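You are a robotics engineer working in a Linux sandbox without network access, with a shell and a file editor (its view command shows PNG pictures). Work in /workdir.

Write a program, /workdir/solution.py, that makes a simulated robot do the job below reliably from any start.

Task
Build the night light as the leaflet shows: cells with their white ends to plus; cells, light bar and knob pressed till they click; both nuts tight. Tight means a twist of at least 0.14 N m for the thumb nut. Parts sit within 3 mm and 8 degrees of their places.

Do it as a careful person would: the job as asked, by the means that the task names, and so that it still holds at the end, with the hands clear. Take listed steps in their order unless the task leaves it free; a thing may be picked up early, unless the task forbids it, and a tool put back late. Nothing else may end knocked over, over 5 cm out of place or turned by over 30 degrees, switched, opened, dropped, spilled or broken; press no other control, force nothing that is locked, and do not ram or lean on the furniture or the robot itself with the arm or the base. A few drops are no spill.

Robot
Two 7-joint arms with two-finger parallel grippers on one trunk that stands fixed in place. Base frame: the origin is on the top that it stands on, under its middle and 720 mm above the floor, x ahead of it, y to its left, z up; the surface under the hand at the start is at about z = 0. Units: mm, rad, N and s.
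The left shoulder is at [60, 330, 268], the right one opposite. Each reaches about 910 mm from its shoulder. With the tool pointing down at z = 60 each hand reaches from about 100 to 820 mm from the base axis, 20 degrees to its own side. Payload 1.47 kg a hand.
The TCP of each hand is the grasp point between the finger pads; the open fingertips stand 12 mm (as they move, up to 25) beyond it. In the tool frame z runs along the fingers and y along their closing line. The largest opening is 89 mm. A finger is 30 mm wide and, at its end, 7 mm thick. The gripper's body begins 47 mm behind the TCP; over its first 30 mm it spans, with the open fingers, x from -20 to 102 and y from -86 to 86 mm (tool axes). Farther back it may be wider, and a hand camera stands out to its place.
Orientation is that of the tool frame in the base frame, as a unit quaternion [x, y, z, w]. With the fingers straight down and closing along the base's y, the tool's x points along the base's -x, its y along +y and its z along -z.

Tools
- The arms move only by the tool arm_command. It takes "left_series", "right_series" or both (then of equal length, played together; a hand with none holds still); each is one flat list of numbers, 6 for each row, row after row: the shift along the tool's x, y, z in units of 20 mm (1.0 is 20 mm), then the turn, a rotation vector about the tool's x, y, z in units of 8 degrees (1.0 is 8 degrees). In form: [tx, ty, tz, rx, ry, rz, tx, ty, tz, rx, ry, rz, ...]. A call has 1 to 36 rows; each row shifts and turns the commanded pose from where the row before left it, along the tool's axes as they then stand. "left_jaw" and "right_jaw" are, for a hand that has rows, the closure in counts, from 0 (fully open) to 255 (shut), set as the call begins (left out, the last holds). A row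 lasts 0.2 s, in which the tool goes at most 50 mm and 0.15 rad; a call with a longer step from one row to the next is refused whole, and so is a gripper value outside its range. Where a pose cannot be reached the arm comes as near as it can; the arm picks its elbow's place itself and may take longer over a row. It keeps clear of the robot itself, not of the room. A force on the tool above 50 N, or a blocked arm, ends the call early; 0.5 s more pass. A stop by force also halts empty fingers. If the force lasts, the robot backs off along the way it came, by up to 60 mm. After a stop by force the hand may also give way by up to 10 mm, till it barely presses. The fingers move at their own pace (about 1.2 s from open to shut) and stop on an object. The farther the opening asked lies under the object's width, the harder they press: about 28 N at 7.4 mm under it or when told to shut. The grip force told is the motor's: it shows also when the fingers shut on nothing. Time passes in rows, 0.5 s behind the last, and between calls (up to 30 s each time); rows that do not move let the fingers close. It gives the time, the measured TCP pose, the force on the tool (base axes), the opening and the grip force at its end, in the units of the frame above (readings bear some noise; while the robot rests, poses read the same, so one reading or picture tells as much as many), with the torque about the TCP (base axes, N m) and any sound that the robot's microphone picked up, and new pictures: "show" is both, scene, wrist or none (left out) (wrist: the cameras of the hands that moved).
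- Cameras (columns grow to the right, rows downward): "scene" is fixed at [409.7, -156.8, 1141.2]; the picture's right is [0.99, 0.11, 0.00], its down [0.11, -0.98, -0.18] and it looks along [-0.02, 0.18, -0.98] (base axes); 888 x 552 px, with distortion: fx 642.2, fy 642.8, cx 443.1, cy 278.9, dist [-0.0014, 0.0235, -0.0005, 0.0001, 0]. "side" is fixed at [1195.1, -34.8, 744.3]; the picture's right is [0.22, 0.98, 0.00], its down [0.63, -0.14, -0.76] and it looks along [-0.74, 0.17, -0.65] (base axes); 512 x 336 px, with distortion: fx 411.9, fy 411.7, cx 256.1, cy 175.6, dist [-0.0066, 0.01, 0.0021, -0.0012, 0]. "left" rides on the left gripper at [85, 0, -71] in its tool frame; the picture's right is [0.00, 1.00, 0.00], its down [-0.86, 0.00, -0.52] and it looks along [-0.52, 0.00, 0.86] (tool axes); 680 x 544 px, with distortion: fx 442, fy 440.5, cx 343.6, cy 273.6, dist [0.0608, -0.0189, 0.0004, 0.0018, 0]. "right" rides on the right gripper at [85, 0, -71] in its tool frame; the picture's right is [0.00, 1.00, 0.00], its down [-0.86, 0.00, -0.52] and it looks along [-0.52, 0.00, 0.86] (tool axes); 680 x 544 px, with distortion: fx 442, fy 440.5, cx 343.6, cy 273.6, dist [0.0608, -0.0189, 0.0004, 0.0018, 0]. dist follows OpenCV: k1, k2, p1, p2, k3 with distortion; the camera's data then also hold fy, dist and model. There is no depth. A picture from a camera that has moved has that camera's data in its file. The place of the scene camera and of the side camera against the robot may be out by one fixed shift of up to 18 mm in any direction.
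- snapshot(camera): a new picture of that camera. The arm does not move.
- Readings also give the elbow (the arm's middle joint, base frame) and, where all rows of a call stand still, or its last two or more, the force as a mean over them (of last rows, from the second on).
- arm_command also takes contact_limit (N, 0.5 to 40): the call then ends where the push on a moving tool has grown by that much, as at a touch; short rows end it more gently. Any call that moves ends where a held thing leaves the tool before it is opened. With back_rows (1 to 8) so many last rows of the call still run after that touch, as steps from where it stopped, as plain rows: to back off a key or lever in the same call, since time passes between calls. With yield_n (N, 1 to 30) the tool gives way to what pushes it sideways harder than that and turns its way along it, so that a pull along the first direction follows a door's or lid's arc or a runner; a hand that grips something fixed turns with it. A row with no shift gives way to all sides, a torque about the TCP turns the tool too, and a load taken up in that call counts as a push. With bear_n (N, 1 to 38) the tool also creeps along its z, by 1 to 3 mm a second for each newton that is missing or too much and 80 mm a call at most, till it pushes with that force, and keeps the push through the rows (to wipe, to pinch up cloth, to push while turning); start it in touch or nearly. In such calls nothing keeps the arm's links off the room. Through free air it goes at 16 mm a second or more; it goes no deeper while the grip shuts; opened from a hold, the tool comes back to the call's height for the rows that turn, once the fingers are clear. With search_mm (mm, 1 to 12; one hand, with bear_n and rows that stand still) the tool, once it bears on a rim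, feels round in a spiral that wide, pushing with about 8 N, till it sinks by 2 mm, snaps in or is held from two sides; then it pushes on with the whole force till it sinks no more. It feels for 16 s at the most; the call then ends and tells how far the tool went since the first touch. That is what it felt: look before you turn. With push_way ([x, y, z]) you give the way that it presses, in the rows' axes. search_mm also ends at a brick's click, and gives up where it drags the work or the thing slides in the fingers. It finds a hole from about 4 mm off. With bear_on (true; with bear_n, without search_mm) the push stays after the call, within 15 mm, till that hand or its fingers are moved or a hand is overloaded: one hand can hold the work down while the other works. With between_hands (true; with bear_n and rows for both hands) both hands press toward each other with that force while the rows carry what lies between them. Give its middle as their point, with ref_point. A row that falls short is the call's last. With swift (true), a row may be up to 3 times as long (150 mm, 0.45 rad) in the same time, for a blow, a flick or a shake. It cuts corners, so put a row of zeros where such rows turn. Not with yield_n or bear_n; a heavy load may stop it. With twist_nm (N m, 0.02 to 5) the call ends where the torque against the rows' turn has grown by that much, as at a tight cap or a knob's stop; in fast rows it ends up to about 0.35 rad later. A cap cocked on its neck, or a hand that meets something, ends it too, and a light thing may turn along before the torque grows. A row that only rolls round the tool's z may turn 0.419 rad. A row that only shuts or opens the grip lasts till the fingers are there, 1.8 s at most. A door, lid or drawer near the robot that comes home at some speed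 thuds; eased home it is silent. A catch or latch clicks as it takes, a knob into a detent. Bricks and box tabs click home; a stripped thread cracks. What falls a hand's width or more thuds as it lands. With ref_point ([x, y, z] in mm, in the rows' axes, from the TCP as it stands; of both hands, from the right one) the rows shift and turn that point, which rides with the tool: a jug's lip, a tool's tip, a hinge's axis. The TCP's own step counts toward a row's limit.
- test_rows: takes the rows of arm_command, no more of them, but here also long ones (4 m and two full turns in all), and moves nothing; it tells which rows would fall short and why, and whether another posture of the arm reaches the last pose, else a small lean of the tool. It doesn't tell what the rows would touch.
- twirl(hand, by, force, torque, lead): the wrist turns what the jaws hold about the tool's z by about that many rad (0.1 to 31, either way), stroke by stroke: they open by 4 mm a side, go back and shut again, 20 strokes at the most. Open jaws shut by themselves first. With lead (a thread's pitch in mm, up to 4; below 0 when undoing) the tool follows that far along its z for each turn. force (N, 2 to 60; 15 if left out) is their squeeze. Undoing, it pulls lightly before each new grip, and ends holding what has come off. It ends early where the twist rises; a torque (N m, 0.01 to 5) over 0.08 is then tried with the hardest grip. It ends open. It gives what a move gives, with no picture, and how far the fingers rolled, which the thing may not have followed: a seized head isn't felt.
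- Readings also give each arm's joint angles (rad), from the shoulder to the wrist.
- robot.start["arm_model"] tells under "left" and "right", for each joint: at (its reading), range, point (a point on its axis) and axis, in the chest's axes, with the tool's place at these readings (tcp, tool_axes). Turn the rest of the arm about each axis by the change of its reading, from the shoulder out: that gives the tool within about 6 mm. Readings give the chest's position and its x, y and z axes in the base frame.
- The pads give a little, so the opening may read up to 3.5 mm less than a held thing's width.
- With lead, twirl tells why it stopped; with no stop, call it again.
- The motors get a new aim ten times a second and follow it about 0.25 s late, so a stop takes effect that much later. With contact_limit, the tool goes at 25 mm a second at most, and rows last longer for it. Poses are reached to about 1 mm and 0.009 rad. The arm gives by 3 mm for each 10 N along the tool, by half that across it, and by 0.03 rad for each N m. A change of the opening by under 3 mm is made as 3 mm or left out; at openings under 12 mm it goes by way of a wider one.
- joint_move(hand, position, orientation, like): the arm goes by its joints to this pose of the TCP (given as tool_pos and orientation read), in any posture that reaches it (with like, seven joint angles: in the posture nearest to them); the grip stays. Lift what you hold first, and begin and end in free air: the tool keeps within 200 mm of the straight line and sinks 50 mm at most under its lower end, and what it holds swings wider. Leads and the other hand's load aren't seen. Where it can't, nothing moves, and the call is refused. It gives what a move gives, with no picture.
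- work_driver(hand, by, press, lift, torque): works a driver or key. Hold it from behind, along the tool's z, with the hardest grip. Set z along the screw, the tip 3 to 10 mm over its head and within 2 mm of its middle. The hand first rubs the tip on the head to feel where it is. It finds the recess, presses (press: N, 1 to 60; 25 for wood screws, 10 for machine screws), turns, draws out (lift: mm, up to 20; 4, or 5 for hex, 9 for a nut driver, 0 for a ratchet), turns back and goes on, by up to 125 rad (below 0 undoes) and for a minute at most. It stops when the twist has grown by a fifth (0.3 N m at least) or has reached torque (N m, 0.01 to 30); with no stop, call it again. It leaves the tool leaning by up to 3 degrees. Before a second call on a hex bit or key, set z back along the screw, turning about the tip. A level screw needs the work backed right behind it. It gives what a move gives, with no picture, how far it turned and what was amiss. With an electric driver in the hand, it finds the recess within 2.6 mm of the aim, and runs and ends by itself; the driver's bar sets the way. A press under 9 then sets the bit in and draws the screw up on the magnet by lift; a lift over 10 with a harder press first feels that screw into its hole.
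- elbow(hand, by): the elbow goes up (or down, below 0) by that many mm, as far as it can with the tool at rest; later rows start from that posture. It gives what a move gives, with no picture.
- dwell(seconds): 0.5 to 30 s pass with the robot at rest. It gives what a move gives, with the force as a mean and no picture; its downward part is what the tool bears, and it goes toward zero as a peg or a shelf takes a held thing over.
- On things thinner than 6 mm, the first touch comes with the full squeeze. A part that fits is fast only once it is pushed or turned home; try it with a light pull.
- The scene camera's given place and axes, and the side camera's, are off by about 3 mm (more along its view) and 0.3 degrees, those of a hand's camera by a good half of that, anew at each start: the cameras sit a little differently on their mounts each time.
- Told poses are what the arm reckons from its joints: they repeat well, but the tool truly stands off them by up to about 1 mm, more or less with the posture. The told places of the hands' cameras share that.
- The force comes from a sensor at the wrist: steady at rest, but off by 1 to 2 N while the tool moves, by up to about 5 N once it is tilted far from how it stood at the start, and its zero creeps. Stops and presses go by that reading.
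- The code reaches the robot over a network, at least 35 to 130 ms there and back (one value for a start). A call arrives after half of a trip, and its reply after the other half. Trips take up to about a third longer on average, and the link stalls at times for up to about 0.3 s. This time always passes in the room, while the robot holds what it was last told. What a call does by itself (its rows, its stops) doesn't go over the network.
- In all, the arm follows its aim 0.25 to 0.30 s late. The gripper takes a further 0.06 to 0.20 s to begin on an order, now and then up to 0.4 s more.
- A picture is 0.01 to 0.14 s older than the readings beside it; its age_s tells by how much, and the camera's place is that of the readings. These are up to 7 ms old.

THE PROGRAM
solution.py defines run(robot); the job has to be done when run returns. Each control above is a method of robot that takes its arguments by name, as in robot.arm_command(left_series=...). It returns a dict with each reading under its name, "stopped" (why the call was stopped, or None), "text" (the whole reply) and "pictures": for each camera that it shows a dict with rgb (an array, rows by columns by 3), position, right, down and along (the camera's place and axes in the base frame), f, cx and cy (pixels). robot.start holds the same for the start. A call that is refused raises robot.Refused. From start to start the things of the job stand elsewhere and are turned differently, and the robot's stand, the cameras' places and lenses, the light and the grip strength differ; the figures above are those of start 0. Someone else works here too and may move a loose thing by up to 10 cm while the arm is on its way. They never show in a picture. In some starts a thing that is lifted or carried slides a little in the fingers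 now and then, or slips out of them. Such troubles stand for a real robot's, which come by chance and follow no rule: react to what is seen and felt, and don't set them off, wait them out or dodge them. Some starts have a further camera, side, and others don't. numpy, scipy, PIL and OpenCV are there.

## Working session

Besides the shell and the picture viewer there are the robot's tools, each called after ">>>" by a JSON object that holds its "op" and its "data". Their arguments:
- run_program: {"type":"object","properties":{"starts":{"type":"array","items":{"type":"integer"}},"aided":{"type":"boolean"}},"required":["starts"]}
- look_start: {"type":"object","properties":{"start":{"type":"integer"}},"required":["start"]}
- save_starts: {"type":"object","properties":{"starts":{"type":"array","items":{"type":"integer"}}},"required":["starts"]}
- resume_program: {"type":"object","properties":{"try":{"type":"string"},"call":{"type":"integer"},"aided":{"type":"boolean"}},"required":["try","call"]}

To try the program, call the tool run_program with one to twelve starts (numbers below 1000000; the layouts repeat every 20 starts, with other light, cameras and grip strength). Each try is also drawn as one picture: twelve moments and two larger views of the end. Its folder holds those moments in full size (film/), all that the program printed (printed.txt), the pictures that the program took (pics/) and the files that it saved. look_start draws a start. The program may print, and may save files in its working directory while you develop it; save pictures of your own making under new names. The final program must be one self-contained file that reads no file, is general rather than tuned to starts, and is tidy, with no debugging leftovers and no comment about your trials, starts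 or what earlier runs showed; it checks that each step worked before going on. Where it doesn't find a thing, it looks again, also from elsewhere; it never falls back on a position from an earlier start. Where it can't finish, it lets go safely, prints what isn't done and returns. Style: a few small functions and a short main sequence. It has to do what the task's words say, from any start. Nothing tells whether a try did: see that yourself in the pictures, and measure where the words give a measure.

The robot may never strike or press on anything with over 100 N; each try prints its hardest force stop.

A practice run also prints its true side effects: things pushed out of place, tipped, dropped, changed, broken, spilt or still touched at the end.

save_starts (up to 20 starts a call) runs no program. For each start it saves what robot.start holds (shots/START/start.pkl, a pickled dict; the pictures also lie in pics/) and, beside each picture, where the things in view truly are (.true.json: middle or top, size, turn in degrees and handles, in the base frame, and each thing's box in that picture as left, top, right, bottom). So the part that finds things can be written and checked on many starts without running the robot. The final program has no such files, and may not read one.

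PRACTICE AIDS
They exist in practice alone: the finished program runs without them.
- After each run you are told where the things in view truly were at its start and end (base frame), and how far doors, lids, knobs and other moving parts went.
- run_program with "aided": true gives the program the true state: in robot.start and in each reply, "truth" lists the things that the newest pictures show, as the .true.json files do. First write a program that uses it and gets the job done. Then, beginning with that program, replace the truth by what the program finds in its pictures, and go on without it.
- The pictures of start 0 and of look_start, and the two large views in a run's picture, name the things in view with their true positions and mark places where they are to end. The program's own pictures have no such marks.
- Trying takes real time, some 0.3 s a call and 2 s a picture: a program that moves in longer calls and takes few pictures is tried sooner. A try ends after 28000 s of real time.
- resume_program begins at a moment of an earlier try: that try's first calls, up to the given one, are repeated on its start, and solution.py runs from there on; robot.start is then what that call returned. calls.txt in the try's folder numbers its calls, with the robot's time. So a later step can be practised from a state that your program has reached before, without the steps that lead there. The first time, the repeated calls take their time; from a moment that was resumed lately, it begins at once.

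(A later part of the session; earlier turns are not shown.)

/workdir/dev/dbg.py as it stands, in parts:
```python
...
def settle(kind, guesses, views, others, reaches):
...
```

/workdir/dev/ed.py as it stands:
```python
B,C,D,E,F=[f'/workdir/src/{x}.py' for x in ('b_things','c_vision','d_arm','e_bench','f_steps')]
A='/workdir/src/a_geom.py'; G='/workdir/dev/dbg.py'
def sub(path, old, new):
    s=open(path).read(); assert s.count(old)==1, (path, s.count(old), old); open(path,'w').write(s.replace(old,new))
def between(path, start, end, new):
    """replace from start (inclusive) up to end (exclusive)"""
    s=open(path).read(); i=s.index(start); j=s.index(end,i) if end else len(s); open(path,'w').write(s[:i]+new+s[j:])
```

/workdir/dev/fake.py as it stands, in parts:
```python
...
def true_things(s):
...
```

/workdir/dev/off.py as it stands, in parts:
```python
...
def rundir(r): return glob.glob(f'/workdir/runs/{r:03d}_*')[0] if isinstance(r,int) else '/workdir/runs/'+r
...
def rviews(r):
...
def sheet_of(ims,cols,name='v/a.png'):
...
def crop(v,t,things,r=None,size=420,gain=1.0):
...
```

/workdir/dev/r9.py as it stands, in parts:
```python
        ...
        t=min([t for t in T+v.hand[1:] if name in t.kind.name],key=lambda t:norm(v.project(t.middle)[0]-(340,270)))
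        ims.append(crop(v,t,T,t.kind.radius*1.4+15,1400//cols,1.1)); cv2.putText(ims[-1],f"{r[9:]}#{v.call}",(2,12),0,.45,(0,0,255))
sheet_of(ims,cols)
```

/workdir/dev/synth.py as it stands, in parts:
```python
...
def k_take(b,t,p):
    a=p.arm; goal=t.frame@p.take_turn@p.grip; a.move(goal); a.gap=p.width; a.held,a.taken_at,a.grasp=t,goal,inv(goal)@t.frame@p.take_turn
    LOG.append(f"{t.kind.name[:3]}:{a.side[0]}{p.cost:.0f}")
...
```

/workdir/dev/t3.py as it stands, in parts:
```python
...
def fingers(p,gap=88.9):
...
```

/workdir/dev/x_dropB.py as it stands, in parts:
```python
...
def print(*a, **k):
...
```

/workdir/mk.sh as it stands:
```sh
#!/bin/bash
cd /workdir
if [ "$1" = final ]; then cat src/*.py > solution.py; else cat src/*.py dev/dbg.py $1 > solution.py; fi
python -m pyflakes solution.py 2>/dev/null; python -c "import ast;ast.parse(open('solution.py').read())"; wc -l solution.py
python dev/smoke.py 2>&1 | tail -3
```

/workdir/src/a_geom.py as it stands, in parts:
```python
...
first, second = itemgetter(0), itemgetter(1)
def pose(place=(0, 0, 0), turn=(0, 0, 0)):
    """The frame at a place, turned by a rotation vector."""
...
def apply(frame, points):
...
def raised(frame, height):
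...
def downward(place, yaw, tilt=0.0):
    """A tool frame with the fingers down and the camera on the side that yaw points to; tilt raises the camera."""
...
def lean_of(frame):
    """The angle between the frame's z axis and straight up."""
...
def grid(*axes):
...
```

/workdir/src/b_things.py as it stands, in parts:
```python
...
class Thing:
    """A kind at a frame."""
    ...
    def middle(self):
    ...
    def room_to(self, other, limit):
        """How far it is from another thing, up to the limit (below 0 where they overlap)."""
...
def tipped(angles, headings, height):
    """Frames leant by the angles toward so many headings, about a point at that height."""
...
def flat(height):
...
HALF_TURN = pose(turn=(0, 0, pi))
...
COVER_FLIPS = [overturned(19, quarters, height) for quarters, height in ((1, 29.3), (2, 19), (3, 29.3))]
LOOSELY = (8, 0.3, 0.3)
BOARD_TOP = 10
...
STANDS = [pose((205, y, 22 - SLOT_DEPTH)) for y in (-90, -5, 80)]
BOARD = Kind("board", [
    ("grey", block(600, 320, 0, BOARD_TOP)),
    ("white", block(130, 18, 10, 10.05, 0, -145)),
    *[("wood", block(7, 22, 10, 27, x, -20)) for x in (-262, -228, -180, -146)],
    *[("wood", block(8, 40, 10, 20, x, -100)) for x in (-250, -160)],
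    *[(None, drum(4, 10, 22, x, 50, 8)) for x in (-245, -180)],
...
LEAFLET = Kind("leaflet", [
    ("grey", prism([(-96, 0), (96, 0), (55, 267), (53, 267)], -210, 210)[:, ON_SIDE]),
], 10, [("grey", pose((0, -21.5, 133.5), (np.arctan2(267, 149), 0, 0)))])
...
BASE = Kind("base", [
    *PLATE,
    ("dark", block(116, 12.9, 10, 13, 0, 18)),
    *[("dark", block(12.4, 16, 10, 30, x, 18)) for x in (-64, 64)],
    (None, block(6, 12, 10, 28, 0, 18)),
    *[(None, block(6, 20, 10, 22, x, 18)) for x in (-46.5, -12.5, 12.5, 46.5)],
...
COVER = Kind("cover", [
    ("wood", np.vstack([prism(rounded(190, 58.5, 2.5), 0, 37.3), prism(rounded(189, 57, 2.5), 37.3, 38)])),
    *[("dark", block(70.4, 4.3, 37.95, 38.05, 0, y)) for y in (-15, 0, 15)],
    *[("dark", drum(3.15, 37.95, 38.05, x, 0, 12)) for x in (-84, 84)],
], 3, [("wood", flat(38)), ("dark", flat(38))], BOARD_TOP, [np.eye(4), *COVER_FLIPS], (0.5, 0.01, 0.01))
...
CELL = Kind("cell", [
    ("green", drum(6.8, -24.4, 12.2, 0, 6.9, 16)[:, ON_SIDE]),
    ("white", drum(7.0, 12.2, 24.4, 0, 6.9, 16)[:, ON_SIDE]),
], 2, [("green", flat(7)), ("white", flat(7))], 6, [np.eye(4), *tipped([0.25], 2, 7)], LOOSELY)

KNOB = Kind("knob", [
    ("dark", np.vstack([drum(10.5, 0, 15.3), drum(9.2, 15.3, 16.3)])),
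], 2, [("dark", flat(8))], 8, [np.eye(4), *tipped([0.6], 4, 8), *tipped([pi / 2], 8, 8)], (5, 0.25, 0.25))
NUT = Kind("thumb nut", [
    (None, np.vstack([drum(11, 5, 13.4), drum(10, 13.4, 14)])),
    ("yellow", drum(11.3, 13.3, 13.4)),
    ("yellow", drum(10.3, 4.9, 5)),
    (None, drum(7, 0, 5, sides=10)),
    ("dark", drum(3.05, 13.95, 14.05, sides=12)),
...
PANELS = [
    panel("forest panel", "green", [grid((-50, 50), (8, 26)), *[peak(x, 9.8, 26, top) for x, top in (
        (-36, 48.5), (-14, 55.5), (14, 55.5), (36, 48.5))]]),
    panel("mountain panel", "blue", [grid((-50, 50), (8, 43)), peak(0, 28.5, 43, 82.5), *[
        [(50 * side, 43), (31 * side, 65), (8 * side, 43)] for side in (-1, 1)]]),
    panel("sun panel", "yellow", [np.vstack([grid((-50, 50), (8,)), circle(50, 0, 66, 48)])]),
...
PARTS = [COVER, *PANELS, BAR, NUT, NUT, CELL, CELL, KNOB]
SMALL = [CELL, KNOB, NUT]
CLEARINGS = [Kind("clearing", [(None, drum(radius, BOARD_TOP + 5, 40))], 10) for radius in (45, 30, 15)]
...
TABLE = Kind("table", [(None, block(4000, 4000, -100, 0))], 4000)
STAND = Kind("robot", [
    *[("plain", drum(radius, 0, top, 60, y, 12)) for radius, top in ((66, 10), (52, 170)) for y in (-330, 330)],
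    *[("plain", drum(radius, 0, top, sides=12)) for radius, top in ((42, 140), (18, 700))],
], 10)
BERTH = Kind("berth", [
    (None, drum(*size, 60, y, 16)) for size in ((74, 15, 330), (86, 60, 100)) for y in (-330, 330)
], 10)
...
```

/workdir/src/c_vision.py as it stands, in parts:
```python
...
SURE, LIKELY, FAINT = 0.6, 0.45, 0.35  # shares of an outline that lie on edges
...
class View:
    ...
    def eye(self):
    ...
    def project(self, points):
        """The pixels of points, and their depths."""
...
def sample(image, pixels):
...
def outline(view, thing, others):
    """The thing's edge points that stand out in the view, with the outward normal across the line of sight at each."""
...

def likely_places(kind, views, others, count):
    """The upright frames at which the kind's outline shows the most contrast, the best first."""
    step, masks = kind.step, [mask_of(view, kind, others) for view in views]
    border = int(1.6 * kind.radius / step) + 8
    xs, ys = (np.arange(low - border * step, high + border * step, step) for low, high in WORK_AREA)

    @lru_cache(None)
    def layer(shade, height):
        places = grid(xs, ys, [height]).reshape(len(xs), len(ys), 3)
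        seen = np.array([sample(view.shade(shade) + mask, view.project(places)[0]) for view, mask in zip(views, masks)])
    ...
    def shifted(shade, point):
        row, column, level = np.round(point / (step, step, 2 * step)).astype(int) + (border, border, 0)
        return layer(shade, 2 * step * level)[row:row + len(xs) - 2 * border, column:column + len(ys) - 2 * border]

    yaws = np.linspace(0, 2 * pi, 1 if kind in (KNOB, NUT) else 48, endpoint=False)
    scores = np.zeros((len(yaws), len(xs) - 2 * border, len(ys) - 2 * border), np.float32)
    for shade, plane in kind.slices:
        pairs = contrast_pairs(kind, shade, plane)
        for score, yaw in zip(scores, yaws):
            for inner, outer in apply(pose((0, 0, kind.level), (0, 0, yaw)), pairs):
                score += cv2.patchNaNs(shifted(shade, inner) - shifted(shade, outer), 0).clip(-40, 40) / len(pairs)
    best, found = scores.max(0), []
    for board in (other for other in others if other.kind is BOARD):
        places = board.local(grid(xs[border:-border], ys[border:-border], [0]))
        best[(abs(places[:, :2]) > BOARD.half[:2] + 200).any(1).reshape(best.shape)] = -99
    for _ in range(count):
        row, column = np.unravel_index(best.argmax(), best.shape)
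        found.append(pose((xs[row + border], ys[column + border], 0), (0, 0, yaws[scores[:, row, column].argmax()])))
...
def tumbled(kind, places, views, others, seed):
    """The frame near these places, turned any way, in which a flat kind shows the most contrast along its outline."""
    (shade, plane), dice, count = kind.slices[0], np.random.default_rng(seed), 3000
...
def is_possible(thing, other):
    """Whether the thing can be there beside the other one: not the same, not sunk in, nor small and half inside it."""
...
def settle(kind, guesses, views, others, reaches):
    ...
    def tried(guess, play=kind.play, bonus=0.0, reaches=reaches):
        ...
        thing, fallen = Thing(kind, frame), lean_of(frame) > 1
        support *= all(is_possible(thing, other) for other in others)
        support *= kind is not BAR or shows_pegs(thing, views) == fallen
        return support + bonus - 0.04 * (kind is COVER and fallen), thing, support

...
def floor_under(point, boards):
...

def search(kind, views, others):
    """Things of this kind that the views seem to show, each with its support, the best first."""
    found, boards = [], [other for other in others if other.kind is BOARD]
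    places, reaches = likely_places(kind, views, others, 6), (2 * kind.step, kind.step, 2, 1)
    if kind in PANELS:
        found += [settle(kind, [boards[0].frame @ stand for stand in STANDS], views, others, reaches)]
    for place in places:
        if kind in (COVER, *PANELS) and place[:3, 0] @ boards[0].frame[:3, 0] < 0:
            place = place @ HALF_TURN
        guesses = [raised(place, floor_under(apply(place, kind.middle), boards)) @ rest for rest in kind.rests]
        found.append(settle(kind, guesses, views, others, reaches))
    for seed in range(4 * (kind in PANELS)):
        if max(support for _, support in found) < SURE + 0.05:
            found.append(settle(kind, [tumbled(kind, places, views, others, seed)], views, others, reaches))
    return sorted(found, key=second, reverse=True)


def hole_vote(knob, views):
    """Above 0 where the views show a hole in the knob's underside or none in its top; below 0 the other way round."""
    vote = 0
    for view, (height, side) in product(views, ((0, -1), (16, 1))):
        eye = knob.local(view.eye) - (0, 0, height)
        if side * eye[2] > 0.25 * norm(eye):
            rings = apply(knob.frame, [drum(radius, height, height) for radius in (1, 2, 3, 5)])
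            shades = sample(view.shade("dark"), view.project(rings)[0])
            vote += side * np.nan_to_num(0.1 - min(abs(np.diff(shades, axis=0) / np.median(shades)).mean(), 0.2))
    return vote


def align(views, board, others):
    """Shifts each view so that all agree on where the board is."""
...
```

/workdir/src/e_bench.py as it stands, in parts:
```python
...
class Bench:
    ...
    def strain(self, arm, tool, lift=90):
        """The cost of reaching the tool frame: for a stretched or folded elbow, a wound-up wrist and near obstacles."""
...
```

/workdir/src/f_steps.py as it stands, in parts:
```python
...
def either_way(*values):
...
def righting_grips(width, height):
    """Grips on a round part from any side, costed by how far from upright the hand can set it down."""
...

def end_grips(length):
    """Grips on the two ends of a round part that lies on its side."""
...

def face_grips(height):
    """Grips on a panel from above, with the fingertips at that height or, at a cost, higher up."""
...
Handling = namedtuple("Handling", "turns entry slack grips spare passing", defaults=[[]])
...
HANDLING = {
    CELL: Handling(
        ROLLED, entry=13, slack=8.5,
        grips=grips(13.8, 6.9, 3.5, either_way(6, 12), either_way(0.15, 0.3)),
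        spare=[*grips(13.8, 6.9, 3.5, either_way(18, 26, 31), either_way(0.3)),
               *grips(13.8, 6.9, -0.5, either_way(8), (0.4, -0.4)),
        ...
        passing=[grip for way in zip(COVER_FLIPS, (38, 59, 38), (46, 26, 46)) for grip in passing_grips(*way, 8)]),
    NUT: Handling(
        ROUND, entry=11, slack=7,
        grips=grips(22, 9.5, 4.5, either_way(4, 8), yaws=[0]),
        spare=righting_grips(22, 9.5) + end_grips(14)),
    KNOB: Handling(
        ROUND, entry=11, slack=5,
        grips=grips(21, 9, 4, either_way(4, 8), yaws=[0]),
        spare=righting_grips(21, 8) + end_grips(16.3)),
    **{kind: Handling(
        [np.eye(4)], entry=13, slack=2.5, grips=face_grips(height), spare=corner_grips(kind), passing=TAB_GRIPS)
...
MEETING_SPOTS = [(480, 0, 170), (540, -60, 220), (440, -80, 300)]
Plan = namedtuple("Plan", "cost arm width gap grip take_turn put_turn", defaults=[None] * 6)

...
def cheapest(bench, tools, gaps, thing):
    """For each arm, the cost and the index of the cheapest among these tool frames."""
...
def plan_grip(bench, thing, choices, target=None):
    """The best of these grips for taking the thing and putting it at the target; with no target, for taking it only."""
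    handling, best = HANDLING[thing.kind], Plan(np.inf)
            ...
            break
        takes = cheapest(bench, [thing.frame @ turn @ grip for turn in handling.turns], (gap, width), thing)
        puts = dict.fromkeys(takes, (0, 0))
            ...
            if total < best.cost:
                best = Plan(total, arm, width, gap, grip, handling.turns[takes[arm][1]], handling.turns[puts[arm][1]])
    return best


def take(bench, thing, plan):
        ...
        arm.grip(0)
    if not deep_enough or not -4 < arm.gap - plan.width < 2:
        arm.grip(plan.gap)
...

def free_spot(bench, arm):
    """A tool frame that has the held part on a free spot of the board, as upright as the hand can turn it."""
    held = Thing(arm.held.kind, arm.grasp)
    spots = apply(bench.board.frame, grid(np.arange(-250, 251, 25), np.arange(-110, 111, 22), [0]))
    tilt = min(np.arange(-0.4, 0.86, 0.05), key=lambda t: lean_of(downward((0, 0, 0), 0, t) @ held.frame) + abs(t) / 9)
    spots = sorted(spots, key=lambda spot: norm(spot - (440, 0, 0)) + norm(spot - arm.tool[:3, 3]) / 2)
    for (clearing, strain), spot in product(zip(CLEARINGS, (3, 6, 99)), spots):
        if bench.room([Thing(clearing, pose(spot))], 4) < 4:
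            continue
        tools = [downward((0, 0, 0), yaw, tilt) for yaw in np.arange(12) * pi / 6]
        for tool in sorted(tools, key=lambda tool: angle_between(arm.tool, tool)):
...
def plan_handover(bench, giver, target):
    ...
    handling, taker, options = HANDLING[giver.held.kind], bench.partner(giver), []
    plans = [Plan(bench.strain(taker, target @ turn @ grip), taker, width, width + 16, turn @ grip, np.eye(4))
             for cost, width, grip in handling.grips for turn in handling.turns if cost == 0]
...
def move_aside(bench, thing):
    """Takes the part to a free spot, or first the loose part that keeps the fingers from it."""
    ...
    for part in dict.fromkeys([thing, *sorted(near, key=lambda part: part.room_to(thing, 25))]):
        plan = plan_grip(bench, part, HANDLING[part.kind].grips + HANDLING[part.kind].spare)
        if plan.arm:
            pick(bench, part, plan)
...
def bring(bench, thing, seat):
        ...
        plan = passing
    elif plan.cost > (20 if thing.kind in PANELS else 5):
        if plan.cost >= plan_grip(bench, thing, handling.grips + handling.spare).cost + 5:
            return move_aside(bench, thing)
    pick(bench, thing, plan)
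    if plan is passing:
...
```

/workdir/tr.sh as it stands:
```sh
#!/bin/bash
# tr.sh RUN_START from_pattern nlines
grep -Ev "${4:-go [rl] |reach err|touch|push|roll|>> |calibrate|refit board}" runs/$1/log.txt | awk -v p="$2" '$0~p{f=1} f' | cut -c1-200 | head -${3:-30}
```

```bash
cd /workdir; ./tr.sh 036_start223 "DONE cover" 48 | cut -c1-150; echo; ./tr.sh 036_start232 "DONE cover" 24 | cut -c1-150
```

```text
#230 443s === DONE cover
#235 453s   refit thumb nut n2 0.61 [254.6 -84.6 27.2] yaw 2.3 lean 0.1
#235 453s seat? thumb nut inf miss [-110.8 -27.0 -37.2]
#235 453s plan thumb nut direct 0.0 left gap 35 grip [0.0 0.0 30.3] z [0.00 -0.00 -1.00] tool z [0.00 0.00 -1.00]
#244 468s picked thumb nut last look 0.58 [254.9 -84.5 27.2] yaw 8.0 lean 0.1 in tool [0.2 -0.0 22.8] gap 21.2 F [-0.2 0.2 0.3]
#247 474s !!! TROUBLE the thumb nut slipped out of the fingers 
#252 482s   refit base n2 0.71 [438.0 -10.6 38.8] yaw 45.3 lean 0.0
#256 488s   refit base n2 0.74 [437.7 -10.6 38.3] yaw 45.3 lean 0.0
#256 488s   refit thumb nut n2 0.00 [396.4 -25.6 27.3] yaw -44.7 lean 0.3
#260 494s   refit base n2 0.76 [437.8 -10.6 38.4] yaw 45.3 lean 0.0
#264 501s   refit base n2 0.76 [437.7 -10.8 38.3] yaw 45.3 lean 0.0
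#264 501s   refit thumb nut n2 0.00 [396.4 -25.8 27.2] yaw -44.6 lean 0.3
#264 501s search thumb nut 0.30 [500.2 -112.3 20.2] yaw -8.9 lean 51.5
#276 525s search thumb nut 0.35 [260.8 -86.3 21.2] yaw 44.7 lean 90.0
#281 540s   refit thumb nut n2 0.15 [261.2 -87.0 20.1] yaw 45.9 lean 89.9
#294 565s search thumb nut 0.34 [249.5 -186.2 19.5] yaw 23.1 lean 55.4 (3 cpu)
#308 591s search thumb nut 0.34 [574.5 138.8 24.2] yaw -43.5 lean 89.3
#308 591s !!! TROUBLE the thumb nut was not found 
#312 600s   refit base n2 0.76 [437.9 -10.5 38.2] yaw 45.2 lean 0.0
#317 608s   refit thumb nut n2 0.28 [261.0 -84.4 17.2] yaw -54.5 lean 90.1
#317 608s search thumb nut 0.32 [379.3 -95.8 17.0] yaw 6.7 lean 45.0
#330 632s search thumb nut 0.31 [510.1 -114.1 21.3] yaw 9.9 lean 90.0
#342 655s search thumb nut 0.41 [500.8 -105.3 15.5] yaw -54.3 lean 94.9
#347 666s   refit knob n2 0.84 [496.7 -130.9 15.9] yaw 2.9 lean 3.2
#347 666s   refit thumb nut n2 0.42 [489.8 -117.9 14.3] yaw -55.8 lean 102.8
#363 693s search thumb nut 0.35 [572.0 135.0 25.1] yaw -49.2 lean 94.6 (3 cpu)
#363 693s !!! TROUBLE the thumb nut was not found 
#367 704s   refit base n2 0.72 [437.6 -10.3 38.3] yaw 45.2 lean 0.0
#371 711s   refit knob n2 0.90 [496.3 -130.9 16.7] yaw -7.2 lean 0.6
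#371 711s   refit thumb nut n2 0.37 [500.7 -106.3 14.5] yaw -47.9 lean 95.0
#371 711s search thumb nut 0.41 [694.5 -227.9 19.7] yaw -1.1 lean 8.5
#380 730s   refit thumb nut n2 0.25 [693.3 -231.0 17.2] yaw -14.8 lean 51.5
#386 740s   refit knob n2 0.81 [496.2 -132.0 16.8] yaw -65.4 lean 2.1
#386 740s   refit thumb nut n2 0.26 [505.9 -107.5 17.2] yaw 21.5 lean 90.1
#398 760s search thumb nut 0.31 [508.0 -112.9 20.8] yaw -16.4 lean 51.5
#410 780s search thumb nut 0.28 [274.0 -161.3 19.9] yaw 20.3 lean 51.6
#424 805s search thumb nut 0.22 [579.8 143.8 20.7] yaw -44.5 lean 90.0
#424 805s !!! TROUBLE the thumb nut was not found 
#428 816s   refit base n2 0.71 [437.4 -10.2 38.2] yaw 45.3 lean 0.0
#439 839s   refit knob n2 0.64 [496.4 -131.5 15.6] yaw 46.6 lean 5.6
#439 839s   refit thumb nut n2 0.27 [508.0 -108.0 19.2] yaw -1.1 lean 90.0
#439 839s search thumb nut 0.30 [504.9 -113.7 19.4] yaw -40.6 lean 89.9
#451 861s search thumb nut 0.33 [507.8 -113.1 20.7] yaw -16.3 lean 51.5
#463 884s search thumb nut 0.27 [250.1 -186.3 20.3] yaw 16.0 lean 51.6
#477 911s search thumb nut 0.33 [578.8 142.5 24.3] yaw -48.2 lean 93.7 (3 cpu)
#477 911s !!! TROUBLE the thumb nut was not found 
#481 922s   refit base n2 0.74 [437.8 -10.5 37.8] yaw 45.3 lean 0.0
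#487 934s   refit knob n2 0.86 [496.5 -130.9 16.9] yaw -73.7 lean 1.5

#216 388s === DONE cover
#221 397s   refit thumb nut n2 0.57 [440.1 -79.8 27.8] yaw -3.0 lean 0.0
#221 397s seat? thumb nut inf miss [-63.1 -96.6 -37.7]
#221 397s plan thumb nut direct 0.0 left gap 35 grip [0.0 0.0 30.3] z [0.00 -0.00 -1.00] tool z [0.00 -0.00 -1.00]
#227 408s picked thumb nut last look 0.58 [440.4 -79.9 27.8] yaw -9.0 lean 0.0 in tool [-0.8 0.0 23.3] gap 20.9 F [0.1 -0.2 0.3]
#230 412s !!! TROUBLE the thumb nut slipped out of the fingers 
#235 420s   refit base n2 0.75 [521.5 100.7 38.4] yaw 89.9 lean 0.0
#240 427s   refit base n2 0.62 [521.3 100.3 39.0] yaw 89.8 lean 0.0
#240 427s   refit thumb nut n2 0.04 [481.2 -19.1 27.7] yaw -29.5 lean 0.2
#240 427s search thumb nut 0.33 [521.5 -13.8 21.4] yaw -12.7 lean 90.0
#252 453s search thumb nut 0.66 [520.2 -8.3 18.9] yaw 5.6 lean 51.5
#256 462s   refit base n2 0.73 [520.9 100.6 38.6] yaw 89.8 lean 0.0
#256 462s   refit thumb nut n2 0.72 [520.1 -8.3 19.2] yaw 2.5 lean 51.4
#260 471s   refit thumb nut n4 0.65 [520.3 -8.7 19.3] yaw -140.7 lean 51.5
#260 471s seat? thumb nut inf miss [17.7 -25.4 -45.4]
#260 471s plan thumb nut direct inf 
#260 471s plan thumb nut detour inf  (7 cpu)
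#260 471s plan thumb nut detour inf  (7 cpu)
#260 471s !!! TROUBLE the thumb nut is out of reach 
#265 494s   refit base n2 0.80 [521.0 100.7 38.3] yaw 89.9 lean 0.0
#269 501s   refit base n2 0.80 [521.4 100.7 38.7] yaw 89.9 lean 0.0
#269 501s   refit thumb nut n2 0.66 [520.6 -8.4 20.2] yaw -144.6 lean 51.3
#273 510s   refit thumb nut n4 0.65 [520.4 -8.3 19.7] yaw -145.1 lean 50.9
#273 510s seat? thumb nut inf miss [17.1 -25.0 -45.0]
```

```bash
cd /workdir; ./tr.sh 036_start226 "DONE cell" 45 | cut -c1-150
```

```text
#94 189s === DONE cell (8 cpu)
#99 197s   refit light bar n2 0.84 [590.5 -105.0 22.0] yaw 89.9 lean 1.0
#99 197s   refit cell n2 0.78 [612.6 -180.8 17.1] yaw 9.7 lean 4.1
#99 197s seat? cell inf miss [111.3 -250.9 -13.7]
#99 197s plan cell direct inf 
#99 197s plan cell detour 1.6 right gap 27 grip [18.0 0.0 28.7] z [0.00 -0.00 -1.00] tool z [0.02 -0.01 -1.00]
#99 197s plan cell detour 1.6 right gap 27 grip [18.0 0.0 28.7] z [0.00 -0.00 -1.00] tool z [0.02 -0.01 -1.00]
#105 211s picked cell last look 0.70 [612.2 -180.8 17.1] yaw 9.6 lean 1.1 in tool [-18.0 0.0 21.8] gap 14.0 F [0.1 -0.1 -0.2]
#109 217s !!! TROUBLE the cell slipped out of the fingers 
#114 230s   refit base n2 0.67 [520.4 98.4 38.6] yaw 89.9 lean 0.0
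#120 238s   refit cell n2 0.10 [386.0 -47.9 19.0] yaw -0.8 lean 6.2
#120 238s search cell 0.20 [409.0 -30.2 27.5] yaw -103.4 lean 5.1
#132 259s search cell 0.27 [640.7 178.8 17.4] yaw -100.9 lean 2.0
#144 281s search cell 0.23 [639.8 26.4 17.8] yaw 97.9 lean 3.1
#158 304s search cell 0.26 [640.0 178.0 17.8] yaw -98.5 lean 3.0
#158 304s !!! TROUBLE the cell was not found 
#162 312s   refit base n2 0.74 [519.5 100.0 38.1] yaw 90.1 lean 0.0
#167 319s   refit cell n2 0.05 [387.5 -51.0 13.8] yaw 4.6 lean 15.9
#167 319s search cell 0.33 [606.3 153.1 17.6] yaw -15.6 lean 19.4
#180 346s search cell 0.19 [405.1 -36.9 16.0] yaw 43.5 lean 0.5
#192 369s search cell 0.23 [640.1 25.8 17.0] yaw 98.0 lean 2.3
#206 391s search cell 0.23 [639.1 142.1 22.9] yaw 102.3 lean 18.5
#206 391s !!! TROUBLE the cell was not found 
#210 399s   refit base n2 0.81 [519.5 100.1 38.0] yaw 89.9 lean 0.0
#215 407s   refit cell n2 0.08 [385.5 -49.8 13.0] yaw -2.3 lean 1.0
#215 407s search cell 0.17 [400.6 -24.0 14.9] yaw 127.6 lean 3.2
#228 432s search cell 0.27 [641.8 143.1 17.4] yaw 90.6 lean 2.4
#240 453s search cell 0.21 [640.4 25.9 17.3] yaw 97.7 lean 1.2
#254 478s search cell 0.27 [639.5 178.1 17.9] yaw -97.8 lean 2.4
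#254 478s !!! TROUBLE the cell was not found 
#258 487s   refit base n2 0.85 [520.0 99.9 38.2] yaw 90.0 lean 0.0
#263 495s   refit cell n2 0.02 [387.9 -50.1 17.1] yaw 0.7 lean 0.5
#263 495s search cell 0.24 [385.3 -2.9 16.9] yaw -0.1 lean 18.6
#275 516s search cell 0.18 [639.6 142.9 17.2] yaw 98.2 lean 2.2
#287 536s search cell 0.22 [640.2 26.0 16.8] yaw 97.9 lean 1.5
#301 560s search cell 0.26 [639.5 178.1 18.6] yaw -98.4 lean 1.9
#301 560s !!! TROUBLE the cell was not found 
#305 569s   refit base n2 0.75 [519.3 99.8 37.9] yaw 89.9 lean 0.0
#310 577s   refit cell n2 0.05 [385.4 -44.9 14.1] yaw -3.7 lean 20.4
#310 577s search cell 0.16 [409.1 -34.2 25.8] yaw 161.1 lean 18.6
#323 600s search cell 0.18 [639.6 142.6 17.3] yaw 98.7 lean 1.2
#335 621s search cell 0.21 [640.5 25.9 17.1] yaw 98.2 lean 1.0
#349 643s search cell 0.25 [639.8 177.7 17.5] yaw -97.9 lean 1.9
#349 643s !!! TROUBLE the cell was not found 
#349 643s !!! TROUBLE the cell could not be put in its place 
```

```bash
cd /workdir/dev; cat > s4.py <<'EOF'
from off import *
# s4.py cols RUN:x,y,z:calls ... crops round a point
ims=[]; cols=int(sys.argv[1])
for a in sys.argv[2:]:
    r,p,calls=a.split(':'); vs=rviews(r); p=np.array(eval(p),float)
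    for c in map(int,calls.split(',')):
        v=min(vs,key=lambda v:abs(v.call-c)); t=Thing(CLEARINGS[2],pose(p-(0,0,27)))
        ims.append(crop(v,t,[],60,1400//cols,1.0)); cv2.putText(ims[-1],f"{r[9:]}#{v.call}",(2,12),0,.45,(0,0,255))
sheet_of(ims,cols)
EOF
python s4.py 4 036_start223:357,-47,65:254,256,262,266 036_start226:408,-34,35:117,120,122,124 036_start232:520,-8,20:254,256,258,260
```

```text
(no output)
```

View /workdir/v/a.png

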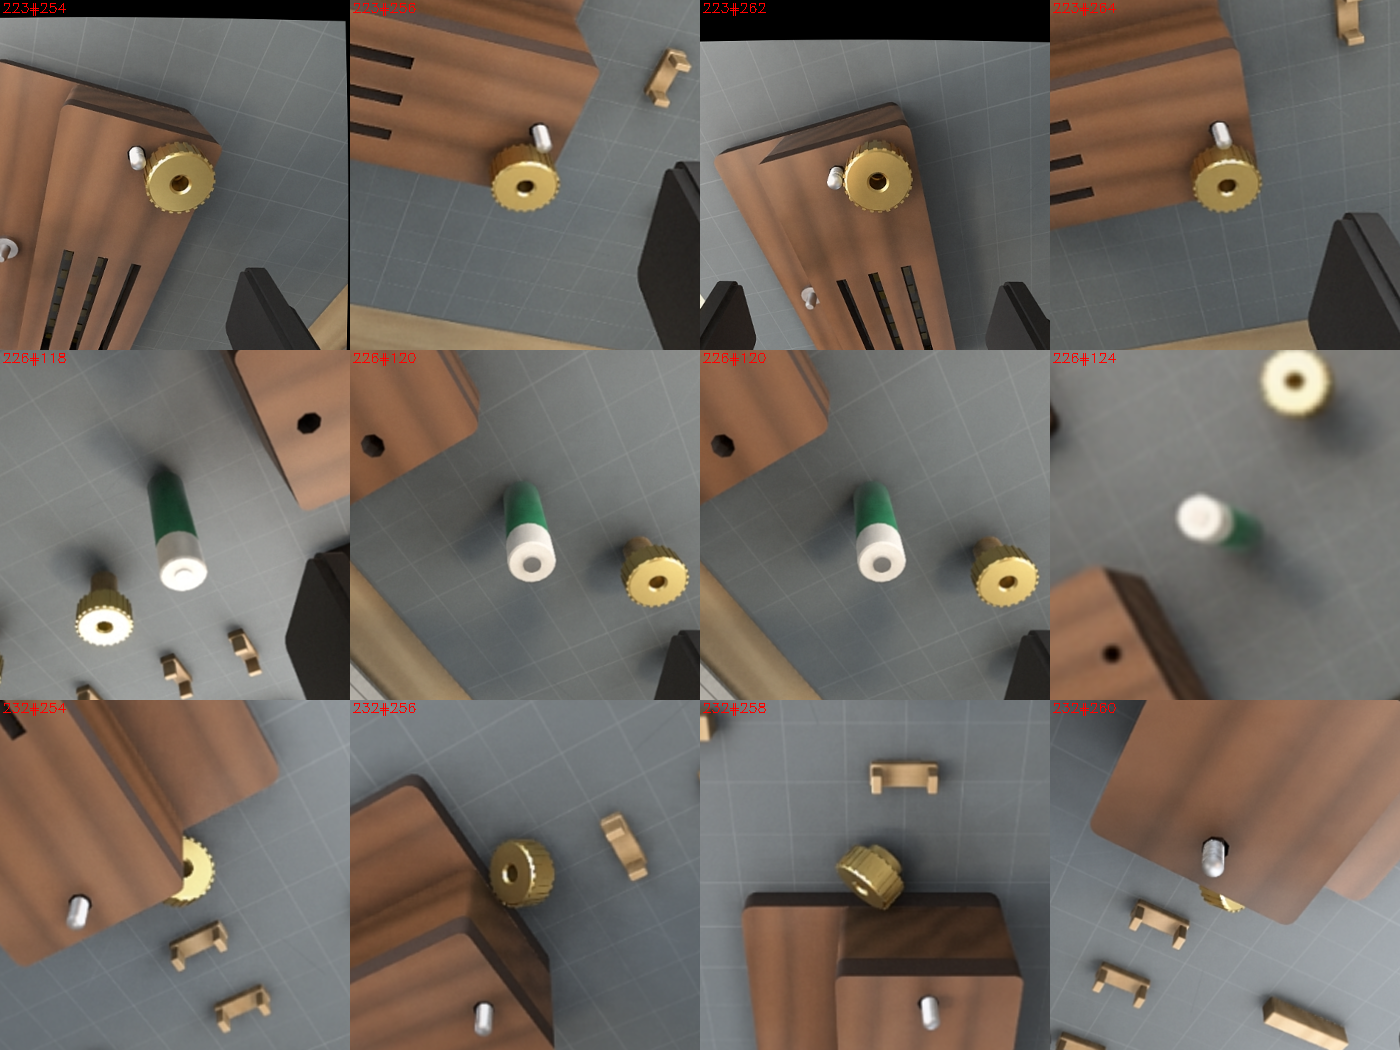

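```bash
cd /workdir/dev
cat > s5.py <<'EOF'
from off import *
CASES=[('036_start223',NUT,(357,-47,65),[(254,256),(262,264),(265,276),(283,294)]),('036_start226',CELL,(408,-34,35),[(118,120),(121,132),(133,144),(145,158)]),('036_start232',NUT,(520,-8,20),[(238,240),(241,252)])]
def views_in(V,a,b): return [v for v in V if a<=v.call<=b]
if __name__=='__main__':
  for r,kind,p,spans in CASES:
    V=rviews(r)
    for a,b in spans:
        vs=views_in(V,a,b); T=vs[0].things; lost=min((t for t in T if t.kind is kind),key=lambda t:norm(t.middle-p)); 
        others=[t for t in T if t is not lost]
        lv=kind.level; out=[]; t0=time.time(); allp=[]
        for level in (lv,lv+20,lv+40):
            kind.level=level; P=likely_places(kind,vs,others,4); d=[norm(q[:2,3]-p[:2]) for q in P]; out.append(f"L{level}: #{np.argmin(d)} {min(d):.0f}")
            allp+=[raised(q,level) for q in P]
        kind.level=lv
        for seed in range(3):
            F=tumbled(kind,allp,vs,others,seed); th,s=settle(kind,[F],vs,others,(4,2,2,1)); out.append(f"| {norm(apply(F,kind.middle)-p):.0f}>{norm(th.middle-p):.0f} s{s:.2f} lean{np.degrees(lean_of(th.frame)):.0f}")
        print(r[4:],a,len(vs),*out,f'{time.time()-t0:.0f}s')
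EOF
python s5.py
```

```text
start223 254 2 L20: #0 41 L40: #1 11 L60: #0 1 | 1>2 s0.67 lean2 | 1>2 s0.68 lean2 | 1>2 s0.69 lean2 2s
start223 262 2 L20: #0 35 L40: #3 6 L60: #0 1 | 12>11 s0.46 lean170 | 2>2 s0.69 lean3 | 11>12 s0.46 lean173 1s
start223 265 4 L20: #0 11 L40: #1 5 L60: #0 1 | 6>6 s0.74 lean147 | 6>6 s0.75 lean147 | 6>2 s0.74 lean34 2s
start223 283 4 L20: #0 7 L40: #1 3 L60: #0 1 | 10>10 s0.62 lean178 | 157>156 s0.19 lean138 | 10>7 s0.69 lean161 2s
start226 118 2 L6: #0 3 L26: #0 8 L46: #3 12 | 19>13 s0.36 lean90 | 7>9 s0.14 lean106 | 19>16 s0.44 lean90 4s
start226 121 4 L6: #0 184 L26: #0 191 L46: #0 18 | 8>2 s0.58 lean90 | 9>2 s0.59 lean90 | 9>2 s0.59 lean90 5s
start226 133 4 L6: #0 3 L26: #2 177 L46: #0 19 | 147>149 s0.00 lean36 | 148>149 s0.00 lean142 | 18>17 s0.00 lean94 5s
start226 145 4 L6: #2 4 L26: #1 175 L46: #3 17 | 148>148 s0.00 lean32 | 139>140 s0.00 lean170 | 199>199 s0.00 lean112 5s
start232 238 2 L20: #0 6 L40: #0 18 L60: #1 54 | 7>5 s0.45 lean168 | 8>4 s0.43 lean164 | 6>5 s0.43 lean172 1s
start232 241 4 L20: #2 4 L40: #2 145 L60: #3 159 | 128>129 s0.34 lean170 | 129>129 s0.32 lean170 | 12>12 s0.25 lean129 2s
```

```bash
cd /workdir; cp -r src dev/src_036; PYTHONPATH=dev python - <<'EOF'
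from ed import *
sub(B,'''], 2, [("green", flat(7)), ("white", flat(7))], 6, [np.eye(4), *tipped([0.25], 2, 7)], LOOSELY)''',
'''], 2, [("green", flat(7)), ("white", flat(7))], 6, [np.eye(4), *tipped([0.25], 2, 7), *ON_END], LOOSELY)''')
sub(B,'''LOOSELY = (8, 0.3, 0.3)''','''ON_END = [pose((0, 0, 24.4), (0, angle, 0)) @ flat(-6.9) for angle in (pi / 2, -pi / 2)]
LOOSELY = (8, 0.3, 0.3)''')
sub(C,'''def likely_places(kind, views, others, count):
    """The upright frames at which the kind's outline shows the most contrast, the best first."""''','''def likely_places(kind, level, views, others, count):
    """The upright frames on the table over which the kind's outline, at that level, shows the most contrast."""''')
sub(C,'apply(pose((0, 0, kind.level), (0, 0, yaw)), pairs)','apply(pose((0, 0, level), (0, 0, yaw)), pairs)')
sub(C,'''        row, column, level = np.round(point / (step, step, 2 * step)).astype(int) + (border, border, 0)
        return layer(shade, 2 * step * level)[''','''        row, column, tier = np.round(point / (step, step, 2 * step)).astype(int) + (border, border, 0)
        return layer(shade, 2 * step * tier)[''')
sub(C,'''        support *= all(is_possible(thing, other) for other in others)
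''','''        support *= all(is_possible(thing, other) for other in others)
        support *= any(thing.room_to(other, 12) < 12 for other in others)
''')
between(C,'def search(kind, views, others):','def hole_vote','''def search(kind, views, others):
    """Things of this kind that the views seem to show, each with its support, the best first.

    A part that does not show clearly on the table or the board is also sought on top of things, and turned any way.
    """
    def in_doubt():
        return kind in PARTS and max(map(second, found)) < SURE + 0.05

    def try_at(place, floor):
        if kind in (COVER, *PANELS) and place[:3, 0] @ boards[0].frame[:3, 0] < 0:
            place = place @ HALF_TURN
        places.append(raised(place, floor))
        found.append(settle(kind, [places[-1] @ rest for rest in kind.rests], views, others, reaches))

    found, places, boards = [], [], [other for other in others if other.kind is BOARD]
    reaches = (2 * kind.step, kind.step, 2, 1)
    if kind in PANELS:
        found.append(settle(kind, [boards[0].frame @ stand for stand in STANDS], views, others, reaches))
    for place in likely_places(kind, kind.level, views, others, 6):
        try_at(place, floor_under(apply(place, kind.middle), boards))
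    for floor in (28, 53):
        for place in likely_places(kind, floor, views, others, 3) if in_doubt() else ():
            try_at(place, floor)
    for seed in range(4):
        if in_doubt():
            found.append(settle(kind, [tumbled(kind, places, views, others, seed)], views, others, reaches))
    return sorted(found, key=second, reverse=True)


''')
sub(C,'"""The frame near these places, turned any way, in which a flat kind shows the most contrast along its outline."""','"""The frame near these places, turned any way, in which the kind shows the most contrast along its outline."""')
# clutch
between(F,'def end_grips(length):','def face_grips','''def clutching_grips(part):
    """Grips from above on a small part as it lies, across whichever direction it is narrow enough in."""
    options = []
    for turn in ROUND:
        frame = inv(part.frame) @ pose(part.middle) @ turn
        across = apply(inv(frame), part.kind.surface)[:, 1]
        frame = frame @ pose((0, (across.min() + across.max()) / 2, 0))
        options += [(20 + cost, width, frame @ grip) for cost, width, grip in grips(
            np.ptp(across), 0, 3, either_way(6, 12), either_way(0.3), yaws=[0]) if width < NARROW]
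    return options


''')
sub(F,'''    NUT: Handling(
        ROUND, entry=11, slack=7,
        grips=grips(22, 9.5, 4.5, either_way(4, 8), yaws=[0]),
        spare=righting_grips(22, 9.5) + end_grips(14)),
    KNOB: Handling(
        ROUND, entry=11, slack=5,
        grips=grips(21, 9, 4, either_way(4, 8), yaws=[0]),
        spare=righting_grips(21, 8) + end_grips(16.3)),
''','''    NUT: Handling(
        ROUND, entry=11, slack=7, grips=grips(22, 9.5, 4.5, either_way(4, 8), yaws=[0]), spare=righting_grips(22, 9.5)),
    KNOB: Handling(
        ROUND, entry=11, slack=5, grips=grips(21, 9, 4, either_way(4, 8), yaws=[0]), spare=righting_grips(21, 8)),
''')
sub(F,'''Plan = namedtuple("Plan", "cost arm width gap grip take_turn put_turn", defaults=[None] * 6)''','''NARROW = 30
Plan = namedtuple("Plan", "cost arm widths gap grip take_turn put_turn", defaults=[None] * 6)''')
sub(F,'''    """The best of these grips for taking the thing and putting it at the target; with no target, for taking it only."""''','''    """The best of these grips for taking the thing and putting it at the target.

    With no target it is only taken, and a small part may then turn its narrowest side to the fingers.
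    """''')
sub(F,'''        takes = cheapest(bench, [thing.frame @ turn @ grip for turn in handling.turns], (gap, width), thing)''','''        least = 13.8 if target is None and thing.kind in SMALL and width < NARROW else width
        takes = cheapest(bench, [thing.frame @ turn @ grip for turn in handling.turns], (gap, least), thing)''')
sub(F,'''                best = Plan(total, arm, width, gap, grip, handling.turns[takes[arm][1]], handling.turns[puts[arm][1]])
    return best
''','''                turns = handling.turns[takes[arm][1]], handling.turns[puts[arm][1]]
                best = Plan(total, arm, (least, width), gap, grip, *turns)
    return best


def plan_removal(bench, part):
    """The best grip for just taking the part away from where it lies."""
    handling = HANDLING[part.kind]
    plan = plan_grip(bench, part, handling.grips + handling.spare)
    return plan_grip(bench, part, clutching_grips(part)) if part.kind in SMALL and not plan.arm else plan
''')
sub(F,'options += [(20 + cost, width, frame @ grip)','options += [(cost, width, frame @ grip)')
sub(F,'not -4 < arm.gap - plan.width < 2:','not plan.widths[0] - 4 < arm.gap < plan.widths[1] + 2:')
sub(F,'''    plans = [Plan(bench.strain(taker, target @ turn @ grip), taker, width, width + 16, turn @ grip, np.eye(4))''','''    plans = [Plan(bench.strain(taker, target @ turn @ grip), taker, (width, width), width + 16, turn @ grip, np.eye(4))''')
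sub(F,'''        plan = plan_grip(bench, part, HANDLING[part.kind].grips + HANDLING[part.kind].spare)
''','''        plan = plan_removal(bench, part)
''')
sub(F,'''    elif plan.cost > (20 if thing.kind in PANELS else 5):
        if plan.cost >= plan_grip(bench, thing, handling.grips + handling.spare).cost + 5:
            return move_aside(bench, thing)
''','''    elif not plan.arm or (20 if thing.kind in PANELS else 5) < plan.cost >= plan_removal(bench, thing).cost + 5:
        return move_aside(bench, thing)
''')
between(F,'def free_spot(bench, arm):','    spots = sorted(spots','''def free_spot(bench, arm):
    """A tool frame that has the held part on a free spot of the board, as near its usual stance as the hand can turn it."""
    def askew(tilt):
        frame = downward((0, 0, 0), 0, tilt) @ held.frame
        return (abs(frame[2, 0]) if held.kind is CELL else lean_of(frame)) + abs(tilt) / 9

    held = Thing(arm.held.kind, arm.grasp)
    tilt = min(np.arange(-0.4, 0.86, 0.05), key=askew)
    spots = apply(bench.board.frame, grid(np.arange(-250, 251, 25), np.arange(-110, 111, 22), [0]))
''')
sub(F,'as near its usual stance as the hand can turn it."""','as little askew as the hand can turn it."""')
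sub('/workdir/dev/synth.py','a.gap=p.width','a.gap=p.widths[1]')
EOF
./mk.sh; cd dev; cat > s6.py <<'EOF'
from s5 import *
for r,kind,p,spans in CASES:
    V=rviews(r)
    for a,b in spans:
        vs=views_in(V,a,b); T=vs[0].things; lost=min((t for t in T if t.kind is kind),key=lambda t:norm(t.middle-p)); 
        others=[t for t in T if t is not lost]; t0=time.time()
        print(r[4:],a,len(vs),*[f"| {norm(th.middle-p):.0f} s{s:.2f} lean{np.degrees(lean_of(th.frame)):.0f}" for th,s in search(kind,vs,others)[:3]],f'{time.time()-t0:.0f}s')
EOF
python s6.py
```

```text
1674 solution.py
smoke ok
start223 254 2 | 169 s0.70 lean52 | 174 s0.67 lean52 | 58 s0.23 lean90 2s
start223 262 2 | 2 s0.66 lean0 | 164 s0.30 lean52 | 143 s0.27 lean180 5s
start223 265 4 | 3 s0.75 lean0 | 113 s0.35 lean90 | 188 s0.33 lean57 7s
start223 283 4 | 4 s0.72 lean0 | 182 s0.34 lean55 | 160 s0.32 lean52 7s
start226 118 2 | 1 s0.56 lean90 | 1 s0.55 lean90 | 13 s0.36 lean90 6s
start226 121 4 | 2 s0.59 lean90 | 2 s0.58 lean91 | 288 s0.29 lean85 8s
start226 133 4 | 2 s0.51 lean90 | 4 s0.33 lean94 | 30 s0.26 lean6 8s
start226 145 4 | 1 s0.50 lean90 | 7 s0.40 lean85 | 249 s0.29 lean90 8s
start232 238 2 | 3 s0.47 lean29 | 5 s0.46 lean170 | 5 s0.45 lean170 6s
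start232 241 4 | 1 s0.66 lean51 | 190 s0.37 lean90 | 199 s0.28 lean52 3s
```

```bash
cd /workdir/dev; cat > s7.py <<'EOF'
import os
os.environ['OMP_NUM_THREADS']=os.environ['OPENBLAS_NUM_THREADS']='1'
from fake import *
cv2.setNumThreads(1)
for r in sys.argv[1:]:
    s=int(r.split('start')[1]); TT=true_things(s); V=rviews(r)[:4]; known=[Thing(TABLE),Thing(STAND),Thing(BERTH)]; t0=time.time()
    b=search(BOARD,V,known)[0][0]; align(V,b,known); T=known+[b]; T.append(search(LEAFLET,V,T)[0][0]); out=[]
    for kind in (BASE,*PARTS):
        F=search(kind,V,T); th,sup=F[0]; T.append(th); d=min(norm(t.middle-th.middle) for t in TT if t.kind is kind)
        if d>8 or sup<.6: out.append(f"{kind.name[:3]} {sup:.2f}"+(f" OFF{d:.0f}@z{th.middle[2]:.0f}" if d>8 else '')+(f" lean{np.degrees(lean_of(th.frame)):.0f}" if lean_of(th.frame)>.7 else ''))
    old=[l.split() for l in open(rundir(r)+'/log.txt') if ' search ' in l][2:13]
    print(s,'; '.join(out),f'{time.time()-t0:.0f}s',flush=True)
EOF
R=($(ls ../runs | grep -E '^03[46]_' | grep -v 220)); (python s7.py ${R[@]:0:10} > /tmp/s1.txt 2>&1 &  python s7.py ${R[@]:10} > /tmp/s2.txt 2>&1; wait); cat /tmp/s1.txt /tmp/s2.txt
```

```text
212  26s
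213 kno 0.54 lean53 46s
214  30s
215  30s
216 for 0.76 OFF85@z51 30s
217  35s
218  27s
219  29s
222  28s
223  29s
224  30s
226  31s
228  32s
229  42s
230 kno 0.39 38s
231  27s
232  29s
233 lig 0.51 43s
235  28s
236  27s
```

```bash
cd /workdir/dev; cat > s8.py <<'EOF'
from fake import *
r='034_start216'; TT=true_things(216); V=rviews(r)[:4]; known=[Thing(TABLE),Thing(STAND),Thing(BERTH)]
b=search(BOARD,V,known)[0][0]; align(V,b,known); T=known+[b]; T.append(search(LEAFLET,V,T)[0][0])
for kind in (BASE,COVER): T.append(search(kind,V,T)[0][0])
k=PANELS[0]
for st in STANDS:
    th,s=settle(k,[b.frame@st],V,T,(6,3,2,1)); print(th.middle.round(),round(s,2),np.degrees(lean_of(th.frame)).round(),[len(outline(v,th,T+v.hand)[0]) for v in V])
for th,s in search(k,V,T)[:4]: print(' ',th.middle.round(),round(s,2))
th=settle(k,[b.frame@STANDS[1]],V,T,(6,3,2,1))[0]
sheet_of([crop(v,th,T,130,350) for v in V],4)
EOF
python s8.py
```

```text
[661. 124.  37.] 0.77 0.0 [0, 98, 0, 76]
[602. 184.  41.] 0.71 0.0 [1, 45, 6, 178]
[554. 249.  41.] 0.07 0.0 [41, 0, 43, 92]
  [598. 180.  51.] 0.76
  [661. 124.  38.] 0.75
  [615.  85.  38.] 0.2
  [620.  79.  38.] 0.19
```

View /workdir/v/a.png

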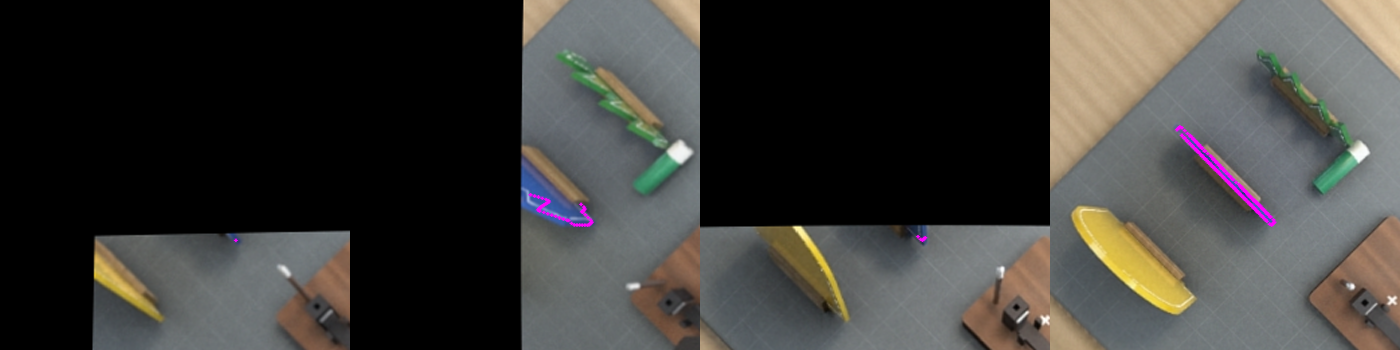

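```bash
cd /workdir/dev; cat > s9.py <<'EOF'
from off import *
HUES={"green":lambda r,g,b:g/np.maximum(r,b),"blue":lambda r,g,b:b/np.maximum(r,g),"yellow":lambda r,g,b:np.minimum(r,g)/b}
def tint(thing,views):
    kind=thing.kind; shade=kind.slices[0][0]
    pts=np.vstack([0.7*c+0.3*c.mean(0) for s,c in zip(kind.shades,kind.corners) if s==shade]); pts=apply(thing.frame,pts)
    return [np.percentile(HUES[shade](*(sample(v.rgb,v.project(pts[None])[0])[0].T+1.0)),60) for v in views]
if __name__=='__main__':
  res={}
  for d in sorted(glob.glob('/workdir/runs/0[23]*/views.pkl')):
    r=d.split('/')[-2]
    if int(r[:3]) not in (29,34,36) or r[-3:] in ('220','160','223','226'): continue
    V=rviews(r)
    for i in range(5,len(V)-1):
        a,b=V[i-1],V[i]
        if b.call-a.call>3 or a.d['held'] or b.d['held'] or b.gap<80 if False else (b.call-a.call>3 or a.d['held'] or b.d['held'] or min(a.d['gap'],b.d['gap'])<80): continue
        for t in V[i+1].things:
            if t.kind in (CELL,NUT,*PANELS) and all(norm(v.project(t.middle)[0]-(343,273))<25 for v in (a,b)):
                res.setdefault(t.kind.name,[]).append((round(max(tint(t,[a,b])),2),r[-3:],b.call))
  for k,v in res.items(): print(k,len(v),sorted(v)[:7],np.median([x[0] for x in v]))
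EOF
python s9.py 2>&1 | sed 's/np.float64//g'
```

```text
cell 205 [((0.84), '219', 214), ((0.84), '219', 266), ((0.87), '219', 318), ((0.93), '175', 57), ((0.96), '175', 65), ((1.0), '219', 105), ((1.01), '217', 53)] 1.39
thumb nut 186 [((1.0), '232', 240), ((1.56), '230', 386), ((1.56), '230', 489), ((1.57), '230', 264), ((1.57), '231', 388), ((1.58), '230', 359), ((1.59), '175', 330)] 1.69
forest panel 58 [((0.98), '175', 36), ((0.99), '217', 42), ((0.99), '217', 631), ((0.99), '217', 639), ((1.23), '218', 603), ((1.45), '236', 486), ((1.49), '177', 539)] 1.83
mountain panel 54 [((1.43), '217', 688), ((1.46), '164', 554), ((1.47), '176', 510), ((1.48), '216', 530), ((1.5), '174', 700), ((1.52), '228', 661), ((1.64), '213', 587)] 1.76
sun panel 28 [((2.62), '214', 691), ((3.19), '169', 732), ((3.31), '230', 609), ((3.37), '166', 752), ((3.39), '231', 623), ((3.41), '236', 559), ((3.45), '217', 717)] 3.8449999999999998
```

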